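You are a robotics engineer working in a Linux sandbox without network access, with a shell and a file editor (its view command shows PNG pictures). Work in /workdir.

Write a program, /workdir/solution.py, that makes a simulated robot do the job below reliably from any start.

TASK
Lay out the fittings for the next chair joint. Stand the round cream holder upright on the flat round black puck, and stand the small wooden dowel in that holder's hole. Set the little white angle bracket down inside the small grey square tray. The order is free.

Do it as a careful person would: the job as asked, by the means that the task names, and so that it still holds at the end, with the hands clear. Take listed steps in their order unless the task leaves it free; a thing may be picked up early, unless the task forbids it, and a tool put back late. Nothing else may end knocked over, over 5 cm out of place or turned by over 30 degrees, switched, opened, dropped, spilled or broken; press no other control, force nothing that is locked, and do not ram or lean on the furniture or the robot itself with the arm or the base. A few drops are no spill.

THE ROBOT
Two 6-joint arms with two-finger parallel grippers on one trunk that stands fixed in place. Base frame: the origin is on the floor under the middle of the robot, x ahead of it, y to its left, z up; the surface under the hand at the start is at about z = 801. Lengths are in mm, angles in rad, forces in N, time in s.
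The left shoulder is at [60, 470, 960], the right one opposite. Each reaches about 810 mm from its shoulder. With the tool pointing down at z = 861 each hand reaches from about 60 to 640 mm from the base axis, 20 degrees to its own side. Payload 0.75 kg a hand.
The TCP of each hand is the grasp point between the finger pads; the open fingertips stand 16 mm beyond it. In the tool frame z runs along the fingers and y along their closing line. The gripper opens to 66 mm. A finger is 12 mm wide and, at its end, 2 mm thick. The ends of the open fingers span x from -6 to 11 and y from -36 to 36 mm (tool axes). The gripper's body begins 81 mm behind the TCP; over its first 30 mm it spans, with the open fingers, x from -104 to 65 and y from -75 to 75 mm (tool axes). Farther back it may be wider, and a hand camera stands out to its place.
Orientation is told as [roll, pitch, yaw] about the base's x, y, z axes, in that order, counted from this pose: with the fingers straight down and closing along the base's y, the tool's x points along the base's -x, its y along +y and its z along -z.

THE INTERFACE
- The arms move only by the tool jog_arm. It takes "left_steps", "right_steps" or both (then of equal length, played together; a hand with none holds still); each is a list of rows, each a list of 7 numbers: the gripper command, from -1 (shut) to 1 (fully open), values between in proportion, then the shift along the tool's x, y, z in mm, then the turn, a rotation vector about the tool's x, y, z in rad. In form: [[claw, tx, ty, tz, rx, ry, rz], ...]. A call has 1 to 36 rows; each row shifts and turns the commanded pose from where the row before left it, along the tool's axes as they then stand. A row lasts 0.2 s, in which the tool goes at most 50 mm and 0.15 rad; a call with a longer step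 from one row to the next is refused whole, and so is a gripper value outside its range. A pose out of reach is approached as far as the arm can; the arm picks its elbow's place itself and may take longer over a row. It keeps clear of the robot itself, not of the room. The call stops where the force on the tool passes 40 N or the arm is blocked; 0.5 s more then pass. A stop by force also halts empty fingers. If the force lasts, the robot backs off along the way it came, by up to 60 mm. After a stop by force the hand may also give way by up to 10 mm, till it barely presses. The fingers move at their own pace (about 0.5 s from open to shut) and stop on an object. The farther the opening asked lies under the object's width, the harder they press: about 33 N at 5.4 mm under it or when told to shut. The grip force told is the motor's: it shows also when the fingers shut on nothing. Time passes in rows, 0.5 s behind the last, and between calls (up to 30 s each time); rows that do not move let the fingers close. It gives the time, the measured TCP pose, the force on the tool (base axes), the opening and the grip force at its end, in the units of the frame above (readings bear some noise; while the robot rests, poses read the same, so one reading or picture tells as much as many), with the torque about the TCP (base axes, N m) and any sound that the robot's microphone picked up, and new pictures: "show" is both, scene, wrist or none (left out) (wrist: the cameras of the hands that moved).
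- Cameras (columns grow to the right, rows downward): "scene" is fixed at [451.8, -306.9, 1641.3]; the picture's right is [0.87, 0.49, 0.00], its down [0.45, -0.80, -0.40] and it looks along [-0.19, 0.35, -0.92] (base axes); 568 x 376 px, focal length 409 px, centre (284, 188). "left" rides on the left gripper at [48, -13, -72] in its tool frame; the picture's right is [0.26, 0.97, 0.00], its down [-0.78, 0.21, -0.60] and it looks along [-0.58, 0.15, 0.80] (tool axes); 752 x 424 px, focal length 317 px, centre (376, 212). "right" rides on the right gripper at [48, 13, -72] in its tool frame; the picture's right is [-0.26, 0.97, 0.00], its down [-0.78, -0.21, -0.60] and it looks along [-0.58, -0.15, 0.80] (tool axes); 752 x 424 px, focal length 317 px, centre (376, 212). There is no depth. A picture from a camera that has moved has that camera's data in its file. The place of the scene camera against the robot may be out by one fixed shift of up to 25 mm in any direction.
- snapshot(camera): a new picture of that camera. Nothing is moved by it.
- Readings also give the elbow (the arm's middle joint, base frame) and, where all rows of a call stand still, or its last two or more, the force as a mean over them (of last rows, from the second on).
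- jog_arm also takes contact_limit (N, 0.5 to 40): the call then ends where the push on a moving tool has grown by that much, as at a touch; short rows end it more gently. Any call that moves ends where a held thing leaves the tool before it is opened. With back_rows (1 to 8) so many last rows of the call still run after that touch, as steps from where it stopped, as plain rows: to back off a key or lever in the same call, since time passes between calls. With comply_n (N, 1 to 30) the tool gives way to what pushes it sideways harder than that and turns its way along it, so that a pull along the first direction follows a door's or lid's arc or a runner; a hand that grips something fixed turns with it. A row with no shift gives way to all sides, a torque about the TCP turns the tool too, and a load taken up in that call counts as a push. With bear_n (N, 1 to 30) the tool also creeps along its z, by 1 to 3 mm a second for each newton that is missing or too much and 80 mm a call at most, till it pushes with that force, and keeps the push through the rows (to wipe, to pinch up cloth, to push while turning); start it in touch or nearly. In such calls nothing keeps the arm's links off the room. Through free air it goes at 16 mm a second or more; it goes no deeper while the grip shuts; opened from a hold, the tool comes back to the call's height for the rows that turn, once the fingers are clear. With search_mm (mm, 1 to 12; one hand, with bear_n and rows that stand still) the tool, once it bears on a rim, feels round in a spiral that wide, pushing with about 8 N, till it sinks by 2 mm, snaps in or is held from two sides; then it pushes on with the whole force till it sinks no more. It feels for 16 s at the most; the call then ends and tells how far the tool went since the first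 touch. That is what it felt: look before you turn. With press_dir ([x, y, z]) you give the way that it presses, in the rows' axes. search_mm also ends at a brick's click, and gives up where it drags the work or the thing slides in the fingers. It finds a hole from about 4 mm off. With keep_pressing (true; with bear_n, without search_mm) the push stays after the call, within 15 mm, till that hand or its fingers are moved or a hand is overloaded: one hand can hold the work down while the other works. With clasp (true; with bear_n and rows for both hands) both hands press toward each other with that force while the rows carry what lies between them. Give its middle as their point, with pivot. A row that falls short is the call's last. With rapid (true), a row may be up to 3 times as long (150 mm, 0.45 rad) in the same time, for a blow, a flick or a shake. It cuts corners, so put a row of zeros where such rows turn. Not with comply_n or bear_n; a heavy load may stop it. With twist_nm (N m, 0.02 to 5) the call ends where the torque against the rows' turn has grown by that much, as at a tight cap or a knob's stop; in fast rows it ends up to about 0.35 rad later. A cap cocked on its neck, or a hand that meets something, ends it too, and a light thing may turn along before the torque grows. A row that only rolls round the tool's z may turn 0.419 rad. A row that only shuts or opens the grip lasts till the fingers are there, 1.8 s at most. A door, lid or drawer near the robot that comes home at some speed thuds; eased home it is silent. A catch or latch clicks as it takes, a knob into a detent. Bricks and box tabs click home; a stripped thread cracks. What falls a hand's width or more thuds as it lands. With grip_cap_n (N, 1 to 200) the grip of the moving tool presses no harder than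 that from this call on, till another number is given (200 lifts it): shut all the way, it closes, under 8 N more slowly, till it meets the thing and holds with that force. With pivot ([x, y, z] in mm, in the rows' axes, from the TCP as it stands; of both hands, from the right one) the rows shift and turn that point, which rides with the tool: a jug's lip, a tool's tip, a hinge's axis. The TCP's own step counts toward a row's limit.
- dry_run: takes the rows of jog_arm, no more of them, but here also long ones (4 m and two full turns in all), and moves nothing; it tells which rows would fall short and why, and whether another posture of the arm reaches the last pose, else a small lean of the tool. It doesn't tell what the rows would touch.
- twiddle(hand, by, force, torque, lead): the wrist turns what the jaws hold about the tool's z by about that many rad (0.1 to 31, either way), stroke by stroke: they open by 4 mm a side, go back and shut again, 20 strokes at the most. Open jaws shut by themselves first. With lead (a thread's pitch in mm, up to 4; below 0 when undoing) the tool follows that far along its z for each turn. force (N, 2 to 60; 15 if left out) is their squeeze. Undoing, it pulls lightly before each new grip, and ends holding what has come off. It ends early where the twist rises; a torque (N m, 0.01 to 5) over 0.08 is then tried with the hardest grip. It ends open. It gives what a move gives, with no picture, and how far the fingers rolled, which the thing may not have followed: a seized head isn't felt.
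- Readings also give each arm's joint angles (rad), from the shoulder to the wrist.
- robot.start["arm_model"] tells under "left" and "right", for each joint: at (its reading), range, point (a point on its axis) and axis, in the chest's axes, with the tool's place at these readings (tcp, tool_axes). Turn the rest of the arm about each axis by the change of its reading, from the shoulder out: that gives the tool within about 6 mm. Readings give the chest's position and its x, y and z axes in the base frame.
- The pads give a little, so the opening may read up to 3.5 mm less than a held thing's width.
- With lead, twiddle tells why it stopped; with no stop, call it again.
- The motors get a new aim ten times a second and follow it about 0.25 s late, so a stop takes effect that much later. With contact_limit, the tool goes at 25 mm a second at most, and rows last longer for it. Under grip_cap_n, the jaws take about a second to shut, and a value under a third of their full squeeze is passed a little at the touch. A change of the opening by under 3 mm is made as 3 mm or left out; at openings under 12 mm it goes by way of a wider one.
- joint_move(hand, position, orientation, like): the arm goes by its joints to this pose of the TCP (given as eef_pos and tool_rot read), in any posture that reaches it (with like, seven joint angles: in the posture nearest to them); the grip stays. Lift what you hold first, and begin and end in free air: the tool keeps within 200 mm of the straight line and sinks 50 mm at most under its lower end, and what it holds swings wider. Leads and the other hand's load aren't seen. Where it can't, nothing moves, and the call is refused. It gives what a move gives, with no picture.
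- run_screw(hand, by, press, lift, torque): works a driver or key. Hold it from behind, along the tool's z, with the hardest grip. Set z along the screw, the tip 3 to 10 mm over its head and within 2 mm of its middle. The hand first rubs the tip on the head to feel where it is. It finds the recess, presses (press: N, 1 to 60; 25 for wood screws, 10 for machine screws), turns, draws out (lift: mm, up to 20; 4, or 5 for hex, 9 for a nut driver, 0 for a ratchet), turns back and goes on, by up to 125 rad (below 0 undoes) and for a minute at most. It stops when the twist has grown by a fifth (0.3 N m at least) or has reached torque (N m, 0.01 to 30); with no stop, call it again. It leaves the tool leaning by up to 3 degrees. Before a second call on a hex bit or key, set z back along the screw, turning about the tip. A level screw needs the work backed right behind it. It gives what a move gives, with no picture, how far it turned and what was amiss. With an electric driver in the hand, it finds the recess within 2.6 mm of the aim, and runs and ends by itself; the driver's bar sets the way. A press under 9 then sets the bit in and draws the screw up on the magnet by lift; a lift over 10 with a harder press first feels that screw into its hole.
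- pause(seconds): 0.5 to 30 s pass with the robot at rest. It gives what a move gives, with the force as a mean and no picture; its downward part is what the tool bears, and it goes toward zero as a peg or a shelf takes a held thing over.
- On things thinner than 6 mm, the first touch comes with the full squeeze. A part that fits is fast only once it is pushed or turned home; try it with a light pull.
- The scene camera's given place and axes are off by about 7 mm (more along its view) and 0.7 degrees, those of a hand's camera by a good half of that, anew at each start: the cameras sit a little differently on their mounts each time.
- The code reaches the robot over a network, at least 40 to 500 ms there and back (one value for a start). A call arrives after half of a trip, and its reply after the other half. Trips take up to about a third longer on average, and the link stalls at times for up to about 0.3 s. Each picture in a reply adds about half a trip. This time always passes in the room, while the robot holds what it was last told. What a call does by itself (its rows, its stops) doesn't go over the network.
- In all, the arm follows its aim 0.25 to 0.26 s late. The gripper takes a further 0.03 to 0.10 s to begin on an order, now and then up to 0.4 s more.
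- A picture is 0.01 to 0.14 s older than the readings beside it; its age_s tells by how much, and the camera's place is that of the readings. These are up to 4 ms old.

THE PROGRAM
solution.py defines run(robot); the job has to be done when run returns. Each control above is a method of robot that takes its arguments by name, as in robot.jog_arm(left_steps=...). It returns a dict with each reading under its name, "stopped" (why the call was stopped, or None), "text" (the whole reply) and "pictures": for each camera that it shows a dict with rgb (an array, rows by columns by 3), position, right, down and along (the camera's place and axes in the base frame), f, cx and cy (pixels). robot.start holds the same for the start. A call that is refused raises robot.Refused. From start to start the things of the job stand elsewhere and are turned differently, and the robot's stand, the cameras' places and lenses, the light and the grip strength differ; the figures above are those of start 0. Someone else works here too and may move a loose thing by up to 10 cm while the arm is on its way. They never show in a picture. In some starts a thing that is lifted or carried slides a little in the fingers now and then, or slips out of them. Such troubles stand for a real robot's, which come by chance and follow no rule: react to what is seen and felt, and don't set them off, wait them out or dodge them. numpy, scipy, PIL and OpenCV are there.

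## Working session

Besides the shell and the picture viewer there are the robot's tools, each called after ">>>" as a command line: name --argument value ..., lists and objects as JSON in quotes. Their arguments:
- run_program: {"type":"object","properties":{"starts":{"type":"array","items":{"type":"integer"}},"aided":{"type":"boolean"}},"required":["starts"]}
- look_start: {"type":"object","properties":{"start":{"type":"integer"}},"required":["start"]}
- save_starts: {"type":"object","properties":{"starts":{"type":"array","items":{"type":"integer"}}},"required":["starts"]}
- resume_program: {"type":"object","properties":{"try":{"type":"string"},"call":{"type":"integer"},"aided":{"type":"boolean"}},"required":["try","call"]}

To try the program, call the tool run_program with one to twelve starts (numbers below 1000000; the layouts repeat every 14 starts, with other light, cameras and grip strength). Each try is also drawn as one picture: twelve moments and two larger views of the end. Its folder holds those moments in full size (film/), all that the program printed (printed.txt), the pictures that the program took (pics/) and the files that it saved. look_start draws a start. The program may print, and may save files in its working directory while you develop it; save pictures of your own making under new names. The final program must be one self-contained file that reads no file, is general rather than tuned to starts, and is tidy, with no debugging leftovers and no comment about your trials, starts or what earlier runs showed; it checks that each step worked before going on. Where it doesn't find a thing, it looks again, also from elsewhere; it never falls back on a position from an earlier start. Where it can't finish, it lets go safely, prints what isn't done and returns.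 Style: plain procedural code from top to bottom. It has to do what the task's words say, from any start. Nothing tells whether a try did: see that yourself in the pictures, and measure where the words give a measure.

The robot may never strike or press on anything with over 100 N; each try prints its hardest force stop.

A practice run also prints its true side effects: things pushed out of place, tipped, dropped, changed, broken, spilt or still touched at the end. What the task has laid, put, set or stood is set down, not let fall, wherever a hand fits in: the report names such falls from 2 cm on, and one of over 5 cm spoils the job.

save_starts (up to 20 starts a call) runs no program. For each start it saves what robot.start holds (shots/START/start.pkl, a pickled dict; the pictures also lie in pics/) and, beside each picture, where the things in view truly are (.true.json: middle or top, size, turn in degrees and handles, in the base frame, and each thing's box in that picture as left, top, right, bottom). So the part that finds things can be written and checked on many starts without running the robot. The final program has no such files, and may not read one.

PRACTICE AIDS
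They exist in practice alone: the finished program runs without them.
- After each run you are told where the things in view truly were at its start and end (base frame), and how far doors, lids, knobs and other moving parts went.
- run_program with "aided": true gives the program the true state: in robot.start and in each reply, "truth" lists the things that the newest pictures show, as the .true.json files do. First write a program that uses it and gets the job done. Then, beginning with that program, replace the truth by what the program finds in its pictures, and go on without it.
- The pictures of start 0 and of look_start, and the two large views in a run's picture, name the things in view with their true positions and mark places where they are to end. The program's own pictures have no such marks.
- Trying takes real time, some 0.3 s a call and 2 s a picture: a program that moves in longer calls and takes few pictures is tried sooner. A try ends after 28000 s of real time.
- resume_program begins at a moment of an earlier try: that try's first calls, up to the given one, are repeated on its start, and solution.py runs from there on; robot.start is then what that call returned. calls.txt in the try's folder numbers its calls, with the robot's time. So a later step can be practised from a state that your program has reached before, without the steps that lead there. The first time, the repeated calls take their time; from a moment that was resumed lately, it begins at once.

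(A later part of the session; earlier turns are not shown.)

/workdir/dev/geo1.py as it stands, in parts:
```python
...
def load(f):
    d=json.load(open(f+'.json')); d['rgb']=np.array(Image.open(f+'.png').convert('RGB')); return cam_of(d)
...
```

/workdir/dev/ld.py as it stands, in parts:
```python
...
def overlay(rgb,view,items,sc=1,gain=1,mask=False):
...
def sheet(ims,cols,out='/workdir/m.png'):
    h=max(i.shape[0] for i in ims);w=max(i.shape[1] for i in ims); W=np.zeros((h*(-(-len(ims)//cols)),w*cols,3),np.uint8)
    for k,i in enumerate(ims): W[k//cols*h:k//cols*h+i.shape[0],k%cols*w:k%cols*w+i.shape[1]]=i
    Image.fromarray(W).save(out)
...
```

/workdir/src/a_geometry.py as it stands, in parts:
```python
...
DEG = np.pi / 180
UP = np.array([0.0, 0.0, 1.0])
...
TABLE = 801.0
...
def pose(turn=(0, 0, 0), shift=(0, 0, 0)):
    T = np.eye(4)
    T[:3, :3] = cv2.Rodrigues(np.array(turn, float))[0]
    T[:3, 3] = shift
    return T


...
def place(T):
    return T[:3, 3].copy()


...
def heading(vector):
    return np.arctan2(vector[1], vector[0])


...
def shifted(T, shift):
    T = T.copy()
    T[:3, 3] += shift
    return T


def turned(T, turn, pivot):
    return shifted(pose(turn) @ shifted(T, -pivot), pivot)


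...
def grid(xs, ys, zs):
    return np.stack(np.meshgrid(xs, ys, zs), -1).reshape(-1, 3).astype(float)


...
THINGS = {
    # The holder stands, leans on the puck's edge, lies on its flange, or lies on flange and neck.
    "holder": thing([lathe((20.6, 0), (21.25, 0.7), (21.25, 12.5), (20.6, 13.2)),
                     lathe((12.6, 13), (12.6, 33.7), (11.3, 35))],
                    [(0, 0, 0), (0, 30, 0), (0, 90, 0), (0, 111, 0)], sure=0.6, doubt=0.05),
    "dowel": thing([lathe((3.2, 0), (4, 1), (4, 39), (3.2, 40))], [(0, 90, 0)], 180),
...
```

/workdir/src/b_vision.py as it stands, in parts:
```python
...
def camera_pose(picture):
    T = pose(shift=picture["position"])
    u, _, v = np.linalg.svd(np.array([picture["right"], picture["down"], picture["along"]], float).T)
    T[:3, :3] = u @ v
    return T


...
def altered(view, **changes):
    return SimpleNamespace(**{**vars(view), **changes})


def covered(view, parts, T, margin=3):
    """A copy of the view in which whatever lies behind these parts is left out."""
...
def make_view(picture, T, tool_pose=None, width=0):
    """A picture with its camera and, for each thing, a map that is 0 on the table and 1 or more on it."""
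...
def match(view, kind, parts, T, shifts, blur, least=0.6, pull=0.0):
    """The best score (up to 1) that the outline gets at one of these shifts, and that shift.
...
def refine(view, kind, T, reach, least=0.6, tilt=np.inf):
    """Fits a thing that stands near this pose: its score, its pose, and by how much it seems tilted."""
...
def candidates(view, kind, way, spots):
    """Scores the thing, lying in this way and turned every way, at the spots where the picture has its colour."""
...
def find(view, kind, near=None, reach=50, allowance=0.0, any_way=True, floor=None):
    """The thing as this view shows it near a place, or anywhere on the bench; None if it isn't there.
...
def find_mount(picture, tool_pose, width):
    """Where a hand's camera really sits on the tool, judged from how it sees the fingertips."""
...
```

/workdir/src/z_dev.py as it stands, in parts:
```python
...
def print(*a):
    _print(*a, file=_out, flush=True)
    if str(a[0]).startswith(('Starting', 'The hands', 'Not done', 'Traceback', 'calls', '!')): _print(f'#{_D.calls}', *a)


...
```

View /workdir/m.png

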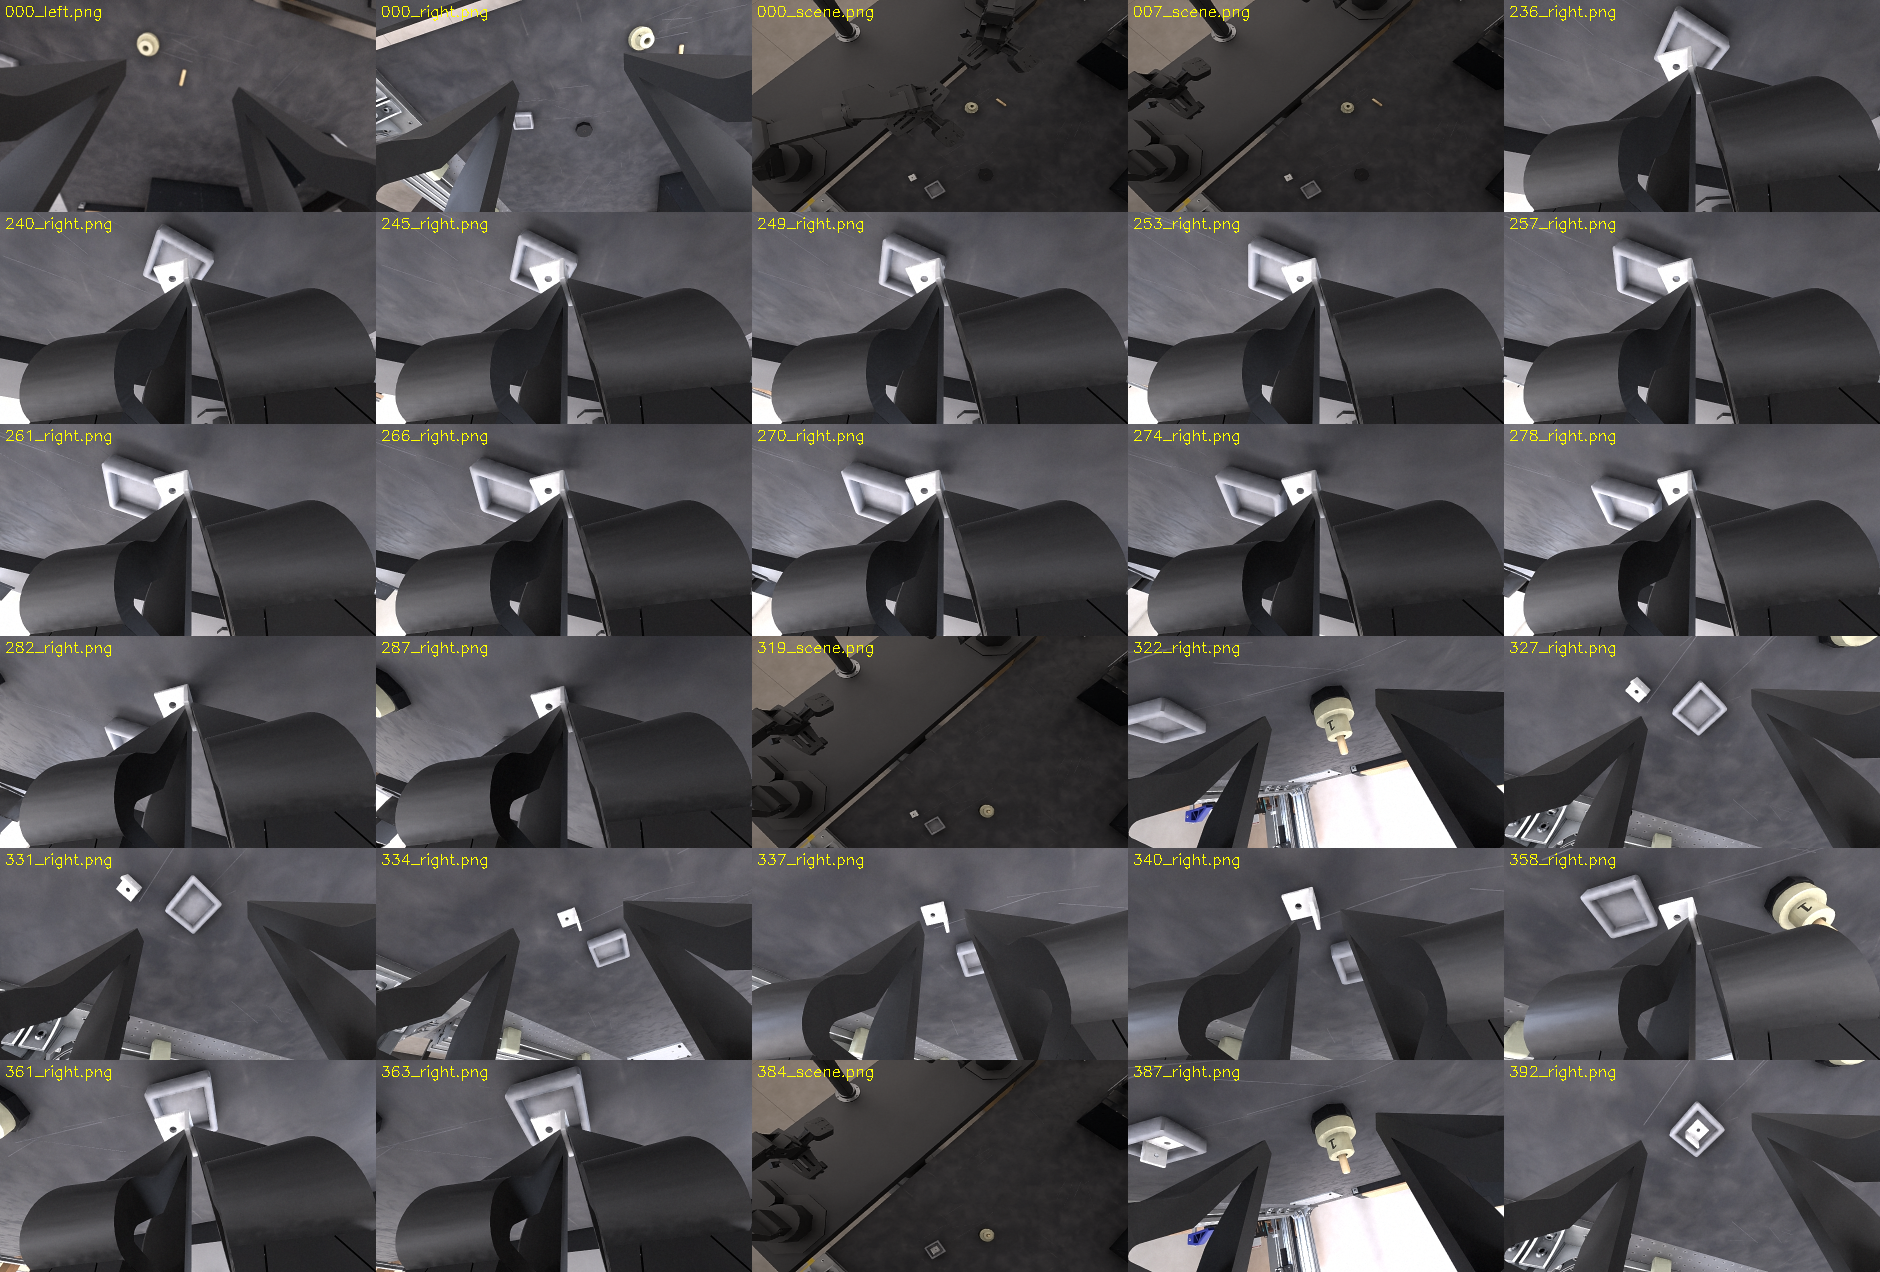

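View /workdir/m2.png

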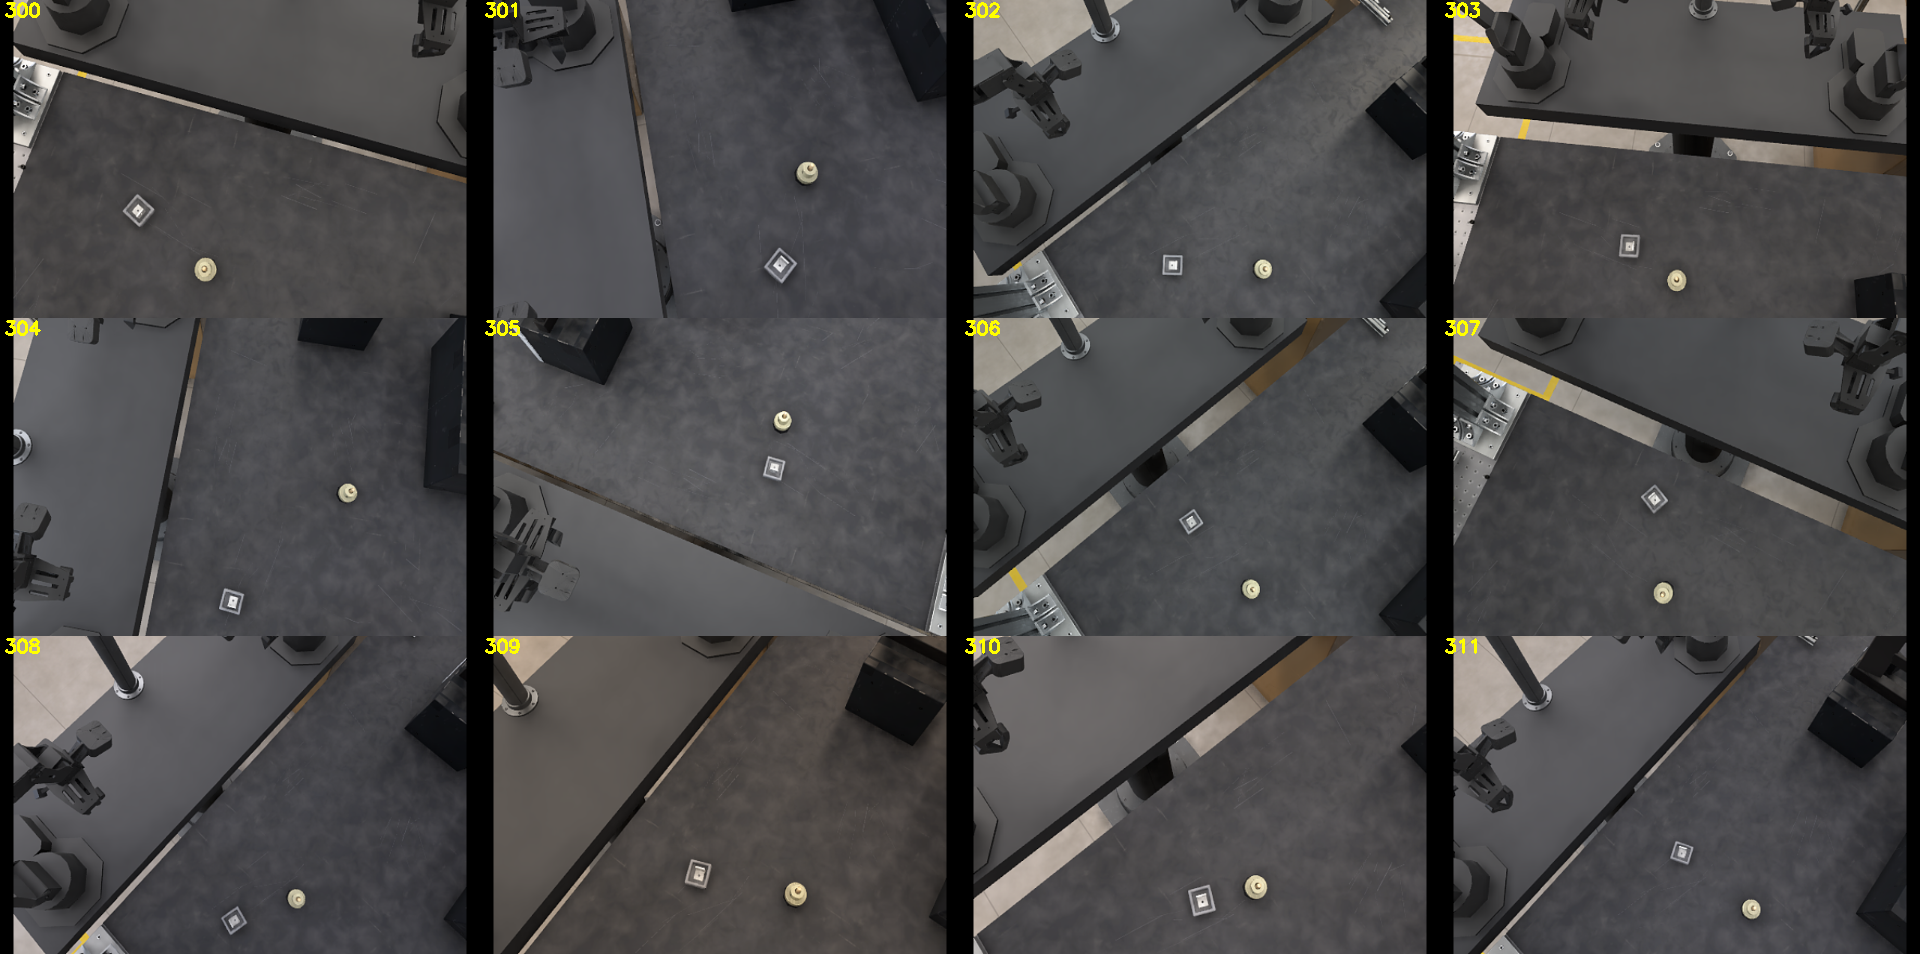

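```bash
cd /workdir; cat src/z_dev.py; cat build.sh; cat dev/ld.py; cat dev/show.sh; cat runs/038_start308/pics/236_right.json; python - <<'E'
import json, numpy as np
for n in (213,216,231,236,240,245,249,253,257,261,266,270,274,278,282,287,358,361,363):
    j=json.load(open(f'runs/038_start308/pics/{n}_right.json'))
    print(n, np.round(j['position']), np.round(j['along'],3), np.round(j['right'],3))
E
```

```text
# ================================================================ DEV
import pickle as _pk, time as _tm, traceback as _tb, sys as _sys
np.set_printoptions(linewidth=200, suppress=True, precision=1)
_N = {'dowel holder 1': 'holder', 'locating puck': 'puck', 'wooden dowel': 'dowel', 'seat bracket': 'bracket', 'bracket tray': 'tray'}
_D = SimpleNamespace(n=0, calls=0, truth={}, w=None, k=0, depth=0, log=[], quiet=None)


_print, _out = print, open('dev.txt', 'w')
def print(*a):
    _print(*a, file=_out, flush=True)
    if str(a[0]).startswith(('Starting', 'The hands', 'Not done', 'Traceback', 'calls', '!')): _print(f'#{_D.calls}', *a)


def _caller(skip=('send', 'follow', 'move', '_w', '<lambda>', 'ease', 'call')):
    f = _sys._getframe(2); out = []
    while f:
        n = f.f_code.co_name
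        if not n.startswith('_') and n not in ('<module>', '<genexpr>', 'send', 'follow', 'look', 'hand_views', 'run') and n not in out: out.append(n)
        if n == 'run': break
        f = f.f_back
    return '<'.join(out[:3])


class _Robot:
    def __init__(s, r): s.r = r; s.start = r.start; s.Refused = r.Refused
    def __getattr__(s, name):
        def _call(**kw):
            r = getattr(s.r, name)(**kw); _D.calls += 1
            for t in r.get('truth') or []:
                if t['name'] in _N: _D.truth[_N[t['name']]] = t
            _D.truth_now = {_N[t['name']]: t for t in r.get('truth') or [] if t['name'] in _N}
            if name == 'jog_arm' and 'show' not in kw:
                h = 'left' if 'left_steps' in kw else 'right'
                T = tool(SimpleNamespace(reply=r, arms=_D.w.arms), h); a = _D.w.arms[h]
                if any(k in r['text'].lower() for k in ('heard', 'sound', 'thud', 'left the', 'slip')): print('!', r['text'][-200:].replace('\n', ' '))
                if _D.quiet is not None and not r['stopped']:
                    _D.quiet.append(place(T)); return r
                print(f"   #{_D.calls} t={r['clock']:.0f} {h[0]} {len(kw[h + '_steps']):2d} p", place(T), 'F', np.array(r[h + '_contact_force']),
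                      'w', r[h + '_grip_width'], r['stopped'] or '', _caller(), *( [r['text'][-300:]] if r['stopped'] or 'reach' in r['text'] or 'heard' in r['text'] or 'sound' in r['text'].lower() else []))
            return r
        return _call


_make_view = make_view
def make_view(picture, T, tool=None, opening=0):
    v = _make_view(picture, T, tool, opening); v.rgb = picture['rgb']; v.id = _D.calls; v.tool = tool; v.opening = opening
    return v


def _keep(w, v, camera):
    v.cam = camera
    _D.log.append(dict(call=_D.calls, cam=camera, T=v.T, tool=v.tool, opening=v.opening, f=v.f, centre=v.centre, truth=_D.truth_now, at=dict(w.at), way=dict(w.way), who=_caller(),
                       reply={k: x for k, x in w.reply.items() if k not in ('pictures', 'text')}, arms={h: dict(vars(a)) for h, a in w.arms.items()}))


_look, _hand_views = look, hand_views
def look(w, camera):
    v = _look(w, camera)
    if camera == 'scene': _keep(w, v, camera)
    return v


def hand_views(w, *hands):
    vs = _hand_views(w, *hands)
    for v, h in zip(vs, hands): _keep(w, v, h)
    return vs


_lower = lower
def lower(w, hand, goal, *a):
    _D.quiet = []
    try:
        return _lower(w, hand, goal, *a)
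    finally:
        q, _D.quiet = _D.quiet, None
        print(f"   #{_D.calls} lower", place(goal), ' '.join(f"{norm((p - place(goal))[:2]):.1f}/{p[2] - goal[2, 3]:.1f}" for p in q), 'F', w.reply[hand + '_contact_force'], _caller())


def _draw(view, items, text):
    sc = 2
    g = 110 / max(np.percentile(view.rgb, 70), 20)
    im = cv2.resize(np.clip(view.rgb * min(g, 1.6), 0, 255).astype(np.uint8), None, fx=sc, fy=sc, interpolation=cv2.INTER_CUBIC)
    e = cv2.Canny((cv2.resize(view.free, None, fx=sc, fy=sc, interpolation=cv2.INTER_NEAREST) < .5).astype(np.uint8) * 255, 50, 100) > 0
    im[e] = (0, 120, 255)
    cs = []
    for v, parts, T, col in items:
        P, N = outline(v, parts, T, 140)
        if len(P) == 0: continue
        U = (project(v, P) + .5) * sc; cs.append(U)
        for u in U.astype(int):
            if 0 <= u[0] < im.shape[1] and 0 <= u[1] < im.shape[0]: im[u[1]:u[1] + 1, u[0]:u[0] + 2] = col
    if cs:
        U = np.vstack(cs); c = ((U.min(0) + U.max(0)) / 2).astype(int).clip(250, [im.shape[1] - 250, im.shape[0] - 250])
        im = im[c[1] - 250:c[1] + 250, c[0] - 250:c[0] + 250].copy()
    else:
        im = cv2.resize(im, (500, 282))
    cv2.putText(im, text, (3, 14), 0, .5, (0, 255, 0), 1)
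    _D.k += 1
    cv2.imwrite(f'o_{view.id:03d}_{_D.k:03d}.png', im[..., ::-1])


def _err(kind, T):
    t = _D.truth.get(kind)
    return f"true {np.array(t['centre'])} err {middle(kind, T) - t['centre']}" if t and 'centre' in t else ''


_find = find
def find(view, kind, near=None, reach=50, **k):
    _D.depth += 1; t = _tm.process_time()
    f = _find(view, kind, near, reach, **k)
    _D.depth -= 1
    print(f"  find #{view.id} {getattr(view, 'cam', '')} {kind} {_tm.process_time() - t:.1f}s", *([f"{f.score:.2f} way {f.way}", middle(kind, f.T), 'tilt', f.tilt / DEG, _err(kind, f.T)] if f else ['NONE']), _caller())
    if view.close: _draw(view, [(view, THINGS[kind].parts, f.T, (255, 0, 0))] if f else [], f"{view.id} find {kind} {f.score if f else 0:.2f}")
    return f


_fit = fit
def fit(sightings, unknowns):
    _fit(sightings, unknowns)
    if _D.depth == 0 and sightings[0].reach not in (17, 6):
        print(f"  fit", *[f"#{s.view.id} {s.kind} {s.score:.2f}" for s in sightings], '|', *[f"{u.change[:3]}{u.change[3:] / DEG}" for u in unknowns], _caller())
        bodies = {s.kind: s.body.T for s in sightings if s.kind in THINGS}
        for k, T in bodies.items(): print('      ', k, middle(k, T), _err(k, T))
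        for i, _ in {(s.view.id, id(s.view.rgb)): 0 for s in sightings if s.reach not in (17, 6)}:
            ss = [s for s in sightings if id(s.view.rgb) == _]
            _draw(ss[0].view, [(s.view, s.parts, s.body.T, c) for s, c in zip(ss, ((255, 0, 0), (0, 255, 0)))], f"{i} fit " + ' '.join(f"{s.kind} {s.score:.2f}" for s in ss))


def _trace(name):
    f = globals()[name]
    def _w(*a, **k):
        if a and isinstance(a[0], SimpleNamespace) and hasattr(a[0], 'arms'): _D.w = a[0]
        if name not in ('let_go',): print(f"> {name}", *[x for x in a if isinstance(x, str)])
        r = f(*a, **k)
        if isinstance(r, (bool, np.bool_, str)) or name == 'review': print(f"< {name} = {r}")
        return r
    globals()[name] = _w
for _n in 'let_go review search inspect dowel_in_holder holder_on_puck bracket_in_tray pick put release come_beside post_watcher'.split(): _trace(_n)

_FAULTS = False
_EDGE = None
_follow = follow
def follow(w, hand, path):
    arm = w.arms[hand]
    if _EDGE and arm.holds == _EDGE and 'let_go' not in _caller():
        if not hasattr(_D, 'edge'):
            g = np.random.default_rng(int(abs(w.robot.start['left_eef_pos'][0]) * 10) + 1)
            _D.edge = [g.uniform(12, 45), g.uniform(8, 30)]
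        d = [norm((middle(arm.holds, T @ arm.grip) - place(w.at[JOBS[_EDGE].base]))[:2]) for T in path]
        if _D.edge and d[0] > _D.edge[0] > min(d):
            n = next(i for i, x in enumerate(d) if x < _D.edge[0]); _D.edge.pop(0)
            _follow(w, hand, path[:n + 1])
            w.robot.jog_arm(**{hand + '_steps': [[2 * (arm.width + 14) / OPEN - 1] + [0.0] * 6] * 3})
            w.reply = w.robot.jog_arm(**{hand + '_steps': [[-1.0] + [0.0] * 6]})
            arm.aim = slack_aim(w, hand)
            print('! DROP', arm.holds, round(d[n]), middle(arm.holds, tool(w, hand) @ arm.grip), 'w', opening(w, hand))
            raise Trouble('injected slip')
    return _follow(w, hand, path)

_send = send
def send(w, hand, rows):
    arm = w.arms[hand]
    if _FAULTS and arm.holds and _D.quiet is None:
        if not hasattr(_D, 'drop'):
            g = np.random.default_rng(int(abs(w.robot.start['left_eef_pos'][0]) * 10) + 1)
            _D.drop = {'dowel': g.integers(12, 75), 'holder': g.integers(12, 65), 'bracket': g.integers(12, 60)}
        n = _D.drop[arm.holds]
        _D.drop[arm.holds] -= len(rows)
        if 0 <= n < len(rows):
            _send(w, hand, list(rows[:n + 1]))
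            w.robot.jog_arm(**{hand + '_steps': [[2 * (arm.width + 14) / OPEN - 1] + [0.0] * 6] * 3})
            w.reply = w.robot.jog_arm(**{hand + '_steps': [[-1.0] + [0.0] * 6]})
            arm.aim = slack_aim(w, hand)
            print('! DROP', arm.holds, middle(arm.holds, tool(w, hand) @ arm.grip), 'base', place(w.at[JOBS[arm.holds].base]))
            raise Trouble('injected slip')
    return _send(w, hand, rows)


_STOP = False
_grips = grips
def grips(w, kind):
    for G, D, width, cost, direct in _grips(w, kind):
        if _STOP and w.tries[kind] == 1:
            if kind == 'dowel' and (direct or (width == 40) != (int(abs(w.robot.start['left_eef_pos'][0]) * 10) % 3 > 0)): continue
            direct = False
        yield G, D, width, cost, direct


_ORDER = False
_review = review
def review(w):
    if _ORDER and not any(w.tries.values()): w.tries['dowel'] = 3; w.tries['holder'] = 0
    r = _review(w)
    if _ORDER and 'holder' not in r and w.tries['dowel'] == 3 and not hasattr(_D, 'sw'): w.tries['dowel'] = 0; _D.sw = 1
    return r


_run = run
def run(robot):
    try:
        R = _Robot(robot)
        if robot.start.get('clock', 0) > 1:
            rows = [[1.0] + [0.0] * 6] * 4
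            R.start = robot.jog_arm(left_steps=rows, right_steps=rows, show='both')
            globals()['ROUNDS'] = 6
        _run(R)
    except Exception:
        print(_tb.format_exc())
    finally:
        _pk.dump(_D.log, open('log.pkl', 'wb'))
        print('calls', _D.calls, 'cpu', round(_tm.process_time()))
#!/bin/sh
cd /workdir
if [ "$1" = final ]; then cat src/[a-y]_*.py > solution.py; else cat src/[a-z]_*.py > solution.py; fi
python3 -c "import ast;ast.parse(open('solution.py').read())"; wc -l solution.py
import glob,pickle,json,time,sys
from PIL import Image, ImageDraw
for f in sorted(glob.glob('/workdir/src/[a-y]_*.py')): exec(compile(open(f).read(),f,'exec'))
np.set_printoptions(linewidth=200,suppress=True,precision=2)
NAMES={'dowel holder 1':'holder','locating puck':'puck','wooden dowel':'dowel','seat bracket':'bracket','bracket tray':'tray'}
def rd(r,h):
    T=pose(shift=r[h+'_eef_pos']); T[:3,:3]=Rotation.from_euler('xyz',r[h+'_tool_rot']).as_matrix()@np.diag([-1.,1,-1]); return T
def overlay(rgb,view,items,sc=1,gain=1,mask=False):
    im=cv2.resize(np.clip(rgb*float(gain),0,255).astype(np.uint8),None,fx=sc,fy=sc,interpolation=cv2.INTER_CUBIC)
    if mask:
        m=cv2.resize(view.free,None,fx=sc,fy=sc,interpolation=cv2.INTER_NEAREST)<.5; im[m]=im[m]*[.8,.8,1]+[0,0,0]; e=cv2.Canny(m.astype(np.uint8)*255,50,100)>0; im[e]=(0,120,255)
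    for parts,T,col in items:
        P,N=outline(view,parts,T,200)
        for u in (project(view,P)+.5)*sc:
            if 0<=u[0]<im.shape[1] and 0<=u[1]<im.shape[0]: im[int(u[1]),int(u[0])]=col
    return im
def sheet(ims,cols,out='/workdir/m.png'):
    h=max(i.shape[0] for i in ims);w=max(i.shape[1] for i in ims); W=np.zeros((h*(-(-len(ims)//cols)),w*cols,3),np.uint8)
    for k,i in enumerate(ims): W[k//cols*h:k//cols*h+i.shape[0],k%cols*w:k%cols*w+i.shape[1]]=i
    Image.fromarray(W).save(out)
def label(im,t): cv2.putText(im,t,(3,12),0,.42,(0,255,0),1); return im
def truth_of(s,cam='scene'): return {NAMES[t['name']]:t for t in json.load(open(f'/workdir/shots/{s}/pics/000_{cam}.true.json'))['things'] if t['name'] in NAMES}
def rundir(n): return glob.glob(f'/workdir/runs/{int(n):03d}_*')[0] if str(n).isdigit() else '/workdir/runs/'+n
def entries(n):
    L=pickle.load(open(rundir(n)+'/log.pkl','rb'))
    for c in ('scene','left','right'):
        fs=sorted(glob.glob(rundir(n)+f'/pics/*_{c}.png'),key=lambda f:int(f.split('/')[-1].split('_')[0]))[1:]
        for e,f in zip([e for e in L if e['cam']==c],fs): e['file']=f
    return [e for e in L if 'file' in e]
def view_of(n,e):
    rgb=np.array(Image.open(e['file']).convert('RGB'))
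    p=dict(rgb=rgb,f=e['f'],cx=e['centre'][0]+.5,cy=e['centre'][1]+.5)
    v=make_view(p,e['T'],e['tool'],e['opening']); v.rgb=rgb; return v
def entry(n,call,cam=None): return [e for e in entries(n) if e['call']==call and cam in(None,e['cam'])][0]
def crop(im,view,point,sc,size=400):
    u=((project(view,np.array(point,float))+.5)*sc).astype(int).clip(0,[im.shape[1],im.shape[0]]); h=size//2
    return np.pad(im,((h,h),(h,h),(0,0)))[u[1]:u[1]+size,u[0]:u[0]+size].copy()
def heat(m): return cv2.applyColorMap(np.clip(m*64+64,0,255).astype(np.uint8),cv2.COLORMAP_TURBO)[...,::-1]
#!/bin/sh
grep -v "^   #[0-9]* t=.*[0-9]  [a-z_<]*$" /workdir/runs/$1*/dev.txt | grep -v "^> \(dowel_in\|holder_on\|bracket_in\|release\|review\|come_b\|post_w\|inspect\)\|scene .*survey\|^< pick" | cut -c1-${2:-210}
{"position": [515.5, -228.2, 937.0], "right": [0.3143, -0.9491, 0.0173], "down": [-0.6341, -0.1964, 0.7479], "along": [-0.7064, -0.246, -0.6637], "f": 316.8, "cx": 376.0, "cy": 212.0, "age_s": 0.111}213 [ 297. -210.  933.] [ 0.653 -0.369 -0.661] [ 0.47   0.882 -0.029]
216 [ 318. -216.  903.] [ 0.659 -0.374 -0.653] [ 0.471  0.882 -0.03 ]
231 [ 404. -156.  955.] [ 0.679 -0.29  -0.675] [0.437 0.898 0.053]
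236 [ 516. -228.  937.] [-0.706 -0.246 -0.664] [ 0.314 -0.949  0.017]
240 [ 523. -244.  937.] [-0.728 -0.186 -0.66 ] [ 0.263 -0.965 -0.018]
245 [ 529. -258.  933.] [-0.744 -0.141 -0.653] [ 0.218 -0.975 -0.038]
249 [ 530. -269.  924.] [-0.762 -0.101 -0.639] [ 0.18  -0.982 -0.059]
253 [ 532. -279.  916.] [-0.78  -0.064 -0.622] [ 0.144 -0.986 -0.079]
257 [ 530. -288.  907.] [-0.79  -0.029 -0.612] [ 0.109 -0.99  -0.094]
261 [ 531. -296.  902.] [-0.795  0.01  -0.607] [ 0.074 -0.991 -0.112]
266 [ 529. -302.  895.] [-0.797  0.037 -0.602] [ 0.05  -0.99  -0.128]
270 [ 528. -310.  892.] [-0.801  0.082 -0.593] [ 0.01  -0.989 -0.15 ]
274 [ 529. -317.  890.] [-0.802  0.115 -0.586] [-0.021 -0.986 -0.165]
278 [ 531. -321.  885.] [-0.794  0.148 -0.589] [-0.051 -0.983 -0.179]
282 [ 545. -324.  883.] [-0.737  0.207 -0.643] [-0.083 -0.972 -0.218]
287 [ 555. -325.  884.] [-0.687  0.263 -0.678] [-0.114 -0.96  -0.257]
358 [ 399. -157.  949.] [ 0.672 -0.281 -0.685] [0.426 0.904 0.047]
361 [ 504. -277.  932.] [-0.673  0.272 -0.688] [-0.426 -0.903  0.06 ]
363 [ 494. -278.  916.] [-0.672  0.278 -0.687] [-0.434 -0.899  0.061]
```

```bash
cd /workdir; cat > dev/t308.py <<'E'
exec(open('/workdir/dev/ld.py').read())
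R='/workdir/runs/038_start308/pics/'
def pic(n):
    j=json.load(open(R+n+'.json')); j['rgb']=np.array(Image.open(R+n+'.png').convert('RGB')); return j
p0=pic('000_right')
import re
start=None
ims=[]
for n,wd in (('206_right',66),('231_right',2),('358_right',2),('327_right',66)):
    p=pic(n); C=camera_pose(p)
    M=pose(shift=(48,13,-72)); M[:3,:3]=np.array([[-0.26,0.97,0],[-0.78,-0.21,-0.6],[-0.58,-0.15,0.8]]).T
    u,_,v=np.linalg.svd(M[:3,:3]); M[:3,:3]=u@v
    T=C@inv(M)
    v=make_view(p,C,T,wd)
    if wd<5:
        v=covered(v,[grid((-15,25),(-25,12),(0,28))],T)
    near=np.array([441.,-238,809])
    spots=grid(np.arange(391,491,2),np.arange(-288,-188,2),TABLE+np.arange(-24,41,8))
    for Tc in candidates(v,'tray',0,spots)[:10]:
        f=refine(v,'tray',Tc,3)
        print(n, round(heading(Tc[:,0])/DEG), '->', round(heading(f.T[:,0])/DEG,1), round(f.score,2), place(f.T), f.tilt/DEG)
    f=find(v,'tray',near)
    ims.append(overlay(p['rgb'],v,[(THINGS['tray'].parts,f.T,(255,0,0))] if f else [],1,1,True))
sheet(ims,2)
E
python dev/t308.py
```

```text
206_right 165 -> 168.2 0.96 [ 446.5  -245.23  805.72] [-0.32  0.15  0.  ]
206_right 75 -> 78.4 0.74 [ 453.53 -247.73  785.02] [-0.02 -0.25  0.  ]
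206_right 75 -> 79.1 0.72 [ 451.   -256.94  787.45] [-0.19 -0.21  0.  ]
206_right 165 -> 168.4 0.96 [ 446.69 -245.49  805.12] [-0.35  0.08  0.  ]
206_right 75 -> 79.0 0.71 [ 450.75 -256.52  788.23] [-0.17 -0.09  0.  ]
206_right 165 -> 168.3 0.94 [ 446.79 -245.64  804.76] [-0.37  0.04  0.  ]
206_right 75 -> 77.9 0.57 [ 437.54 -237.57  822.32] [-0.01 -0.05  0.  ]
206_right 0 -> -11.2 0.9 [ 445.92 -244.75  806.56] [-0.21 -0.15 -0.  ]
206_right 165 -> 168.4 0.94 [ 446.82 -245.66  804.77] [-0.4   0.03  0.  ]
206_right 90 -> 79.3 0.72 [ 453.63 -247.94  784.74] [-0.02 -0.38 -0.  ]
231_right 165 -> 167.3 0.92 [ 446.47 -241.72  809.25] [-0.14 -0.11  0.  ]
231_right 75 -> 76.8 0.77 [ 449.65 -253.68  797.2 ] [-0.03  0.11  0.  ]
231_right 75 -> 77.3 0.77 [ 450.52 -256.02  794.37] [-0.17 -0.23  0.  ]
231_right 75 -> 77.4 0.77 [ 450.54 -256.02  794.37] [-0.19 -0.25  0.  ]
231_right 0 -> -11.4 0.93 [ 446.27 -241.76  809.19] [-0.11 -0.27 -0.  ]
231_right 165 -> 166.8 0.56 [ 463.92 -275.74  769.89] [-0.03  0.16  0.  ]
231_right 90 -> 77.4 0.77 [ 450.31 -255.56  794.9 ] [-0.14 -0.23 -0.  ]
231_right 165 -> 167.4 0.93 [ 446.91 -242.95  807.73] [-0.3  -0.34  0.  ]
231_right 90 -> 90.0 0.38 [ 451. -262.  785.] [0. 0. 0.]
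231_right 165 -> 167.5 0.92 [ 446.8  -242.73  808.04] [-0.2  -0.31  0.  ]
358_right 165 -> 165.9 0.77 [ 444.09 -236.49  814.63] [-0.24  0.39  0.  ]
358_right 75 -> 77.8 0.8 [ 450.58 -255.38  794.88] [-0.27 -0.31  0.  ]
358_right 75 -> 77.7 0.8 [ 450.62 -255.5   794.77] [-0.29 -0.32  0.  ]
358_right 75 -> 77.3 0.8 [ 449.79 -253.8   796.77] [-0.12 -0.09  0.  ]
358_right 165 -> 167.0 0.63 [ 465.93 -276.89  769.12] [-0.05  0.23  0.  ]
358_right 0 -> -10.6 0.9 [ 445.27 -240.89  809.58] [-0.26 -0.44 -0.  ]
358_right 90 -> 78.8 0.79 [ 449.23 -253.48  797.  ] [-0.25 -0.48 -0.  ]
358_right 165 -> 168.1 0.94 [ 446.22 -242.08  808.16] [-0.34 -0.46  0.  ]
358_right 90 -> 79.0 0.78 [ 449.33 -254.03  796.4 ] [-0.26 -0.62 -0.  ]
358_right 0 -> -8.4 0.75 [ 446.09 -244.31  806.1 ] [-0.12 -0.49 -0.  ]
327_right 165 -> 169.0 0.96 [ 446.89 -245.46  803.99] [-0.31  0.06  0.  ]
327_right 75 -> 79.3 0.7 [ 451.28 -256.63  786.68] [-0.21 -0.18  0.  ]
327_right 75 -> 78.6 0.76 [ 453.94 -247.67  783.84] [-0.09 -0.37  0.  ]
327_right 165 -> 169.1 0.96 [ 447.03 -245.61  803.6 ] [-0.38 -0.01  0.  ]
327_right 75 -> 77.4 0.51 [ 445.42 -240.05  819.04] [-0.08 -0.03  0.  ]
327_right 75 -> 79.4 0.7 [ 451.09 -256.33  787.25] [-0.18 -0.11  0.  ]
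327_right 0 -> -11.2 0.98 [ 446.73 -245.35  804.31] [-0.32  0.13 -0.  ]
327_right 165 -> 169.0 0.96 [ 447.01 -245.64  803.55] [-0.37  0.02  0.  ]
327_right 165 -> 169.1 0.96 [ 447.09 -245.72  803.37] [-0.41 -0.03  0.  ]
327_right 90 -> 79.2 0.76 [ 453.9  -247.71  783.97] [-0.03 -0.39 -0.  ]
```

View /workdir/m.png

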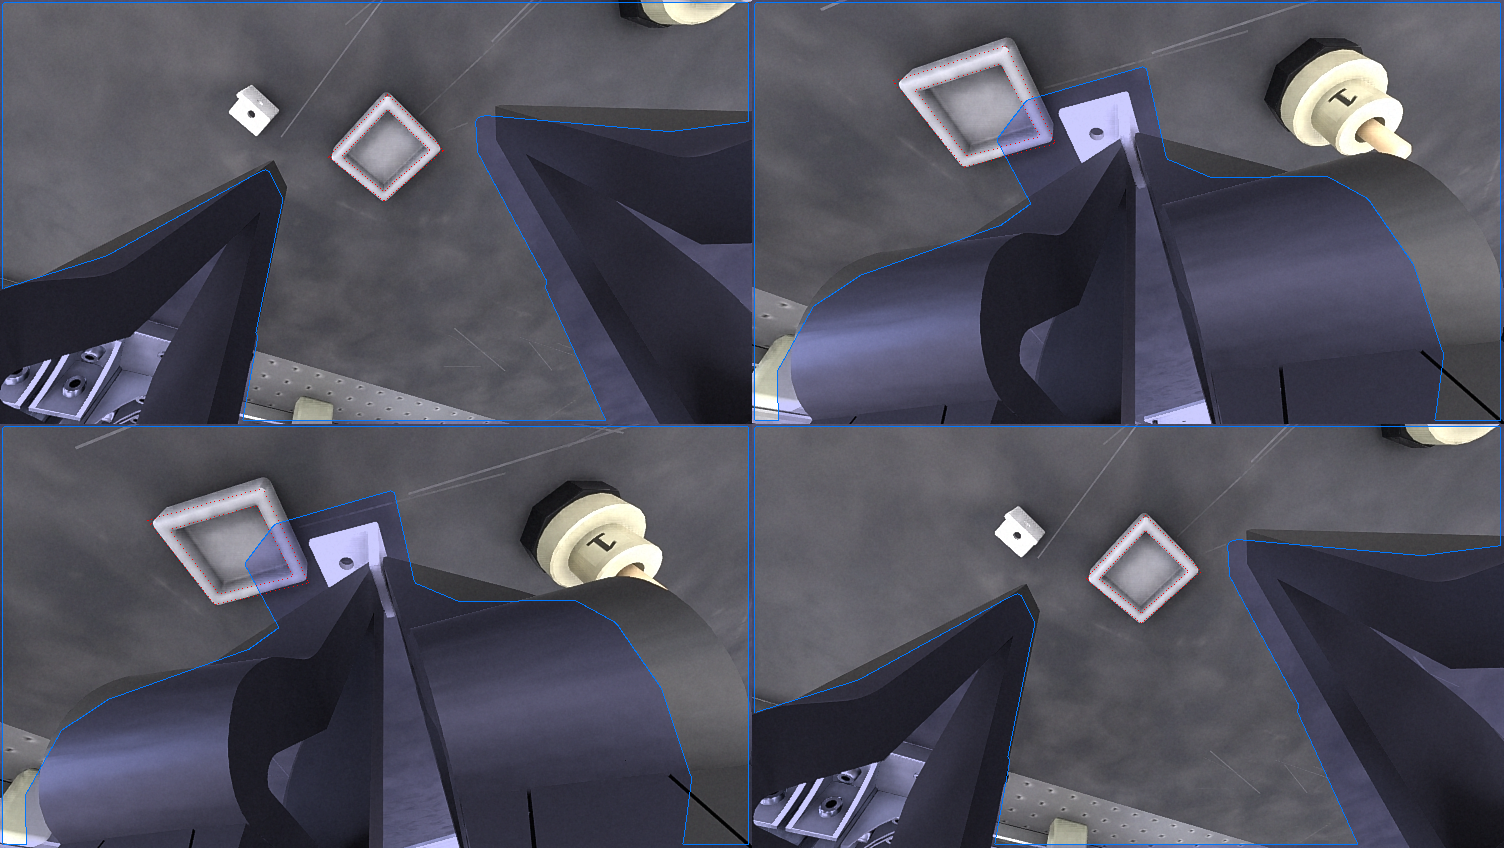

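```bash
cd /workdir; cat > dev/t308b.py <<'E'
exec(open('/workdir/dev/ld.py').read())
R='/workdir/runs/038_start308/pics/'
def pic(n):
    j=json.load(open(R+n+'.json')); j['rgb']=np.array(Image.open(R+n+'.png').convert('RGB')); return j
def mount(h):
    s=1 if h=='right' else -1
    M=pose(shift=(48,13*s,-72)); M[:3,:3]=np.array([[-0.26*s,0.97,0],[-0.78,-0.21*s,-0.6],[-0.58,-0.15*s,0.8]]).T
    u,_,v=np.linalg.svd(M[:3,:3]); M[:3,:3]=u@v; return M
ims=[]
for n in ('011_left','028_left','035_right','106_right'):
    h=n.split('_')[1]
    p0=pic('000_'+h); T0=camera_pose(p0)@inv(mount(h)); M=find_mount(p0,T0,66)
    p=pic(n); T=camera_pose(p)@inv(mount(h))
    v=make_view(p,T@M,T,66)
    near=np.array([322.,64,819]) if n<'1' else np.array([522.,-93,833])
    f=find(v,'holder',near) or find(v,'holder',near,140)
    print(n,f.score,f.way,place(f.T),f.tilt/DEG)
    H=turned(f.T,-f.tilt,place(T)); v.T=turned(v.T,-f.tilt,place(T))
    vv = altered(covered(v, THINGS["holder"].parts, H), floor=H[2, 3] + 35)
    across = np.arange(-3, 3.1, 0.5)
    score, shift = match(vv, "dowel", THINGS["dowel"].parts, shifted(H, UP * 14), grid(across, across, range(-2, 23)), 1.2, least=0.25)
    print('   dowel in holder',score,shift)
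    ims.append(overlay(p['rgb'],v,[(THINGS['holder'].parts,H,(255,0,0)),(THINGS['dowel'].parts,shifted(H,UP*14+shift),(0,255,0))],1,1,True))
sheet(ims,2)
E
python dev/t308b.py
```

```text
011_left 0.9479998521553445 0 [278.7   99.05 804.6 ] [ 0.1  -2.18 -0.  ]
   dowel in holder 0.44218165 [ 3. -3. -2.]
028_left 0.9685206098292856 0 [284.97 105.63 807.07] [0.15 1.7  0.  ]
   dowel in holder 0.043161105 [-3.  -2.5 19. ]
035_right 0.9137487318203502 0 [288.64 100.06 804.91] [-0.82 -5.86 -0.  ]
   dowel in holder 0.035913605 [-1.   1.5 -1. ]
106_right 0.8624200657223237 0 [530.64 -89.38 827.62] [-4.59 -3.8   0.  ]
   dowel in holder 0.061409976 [ 3. -1. 22.]
```

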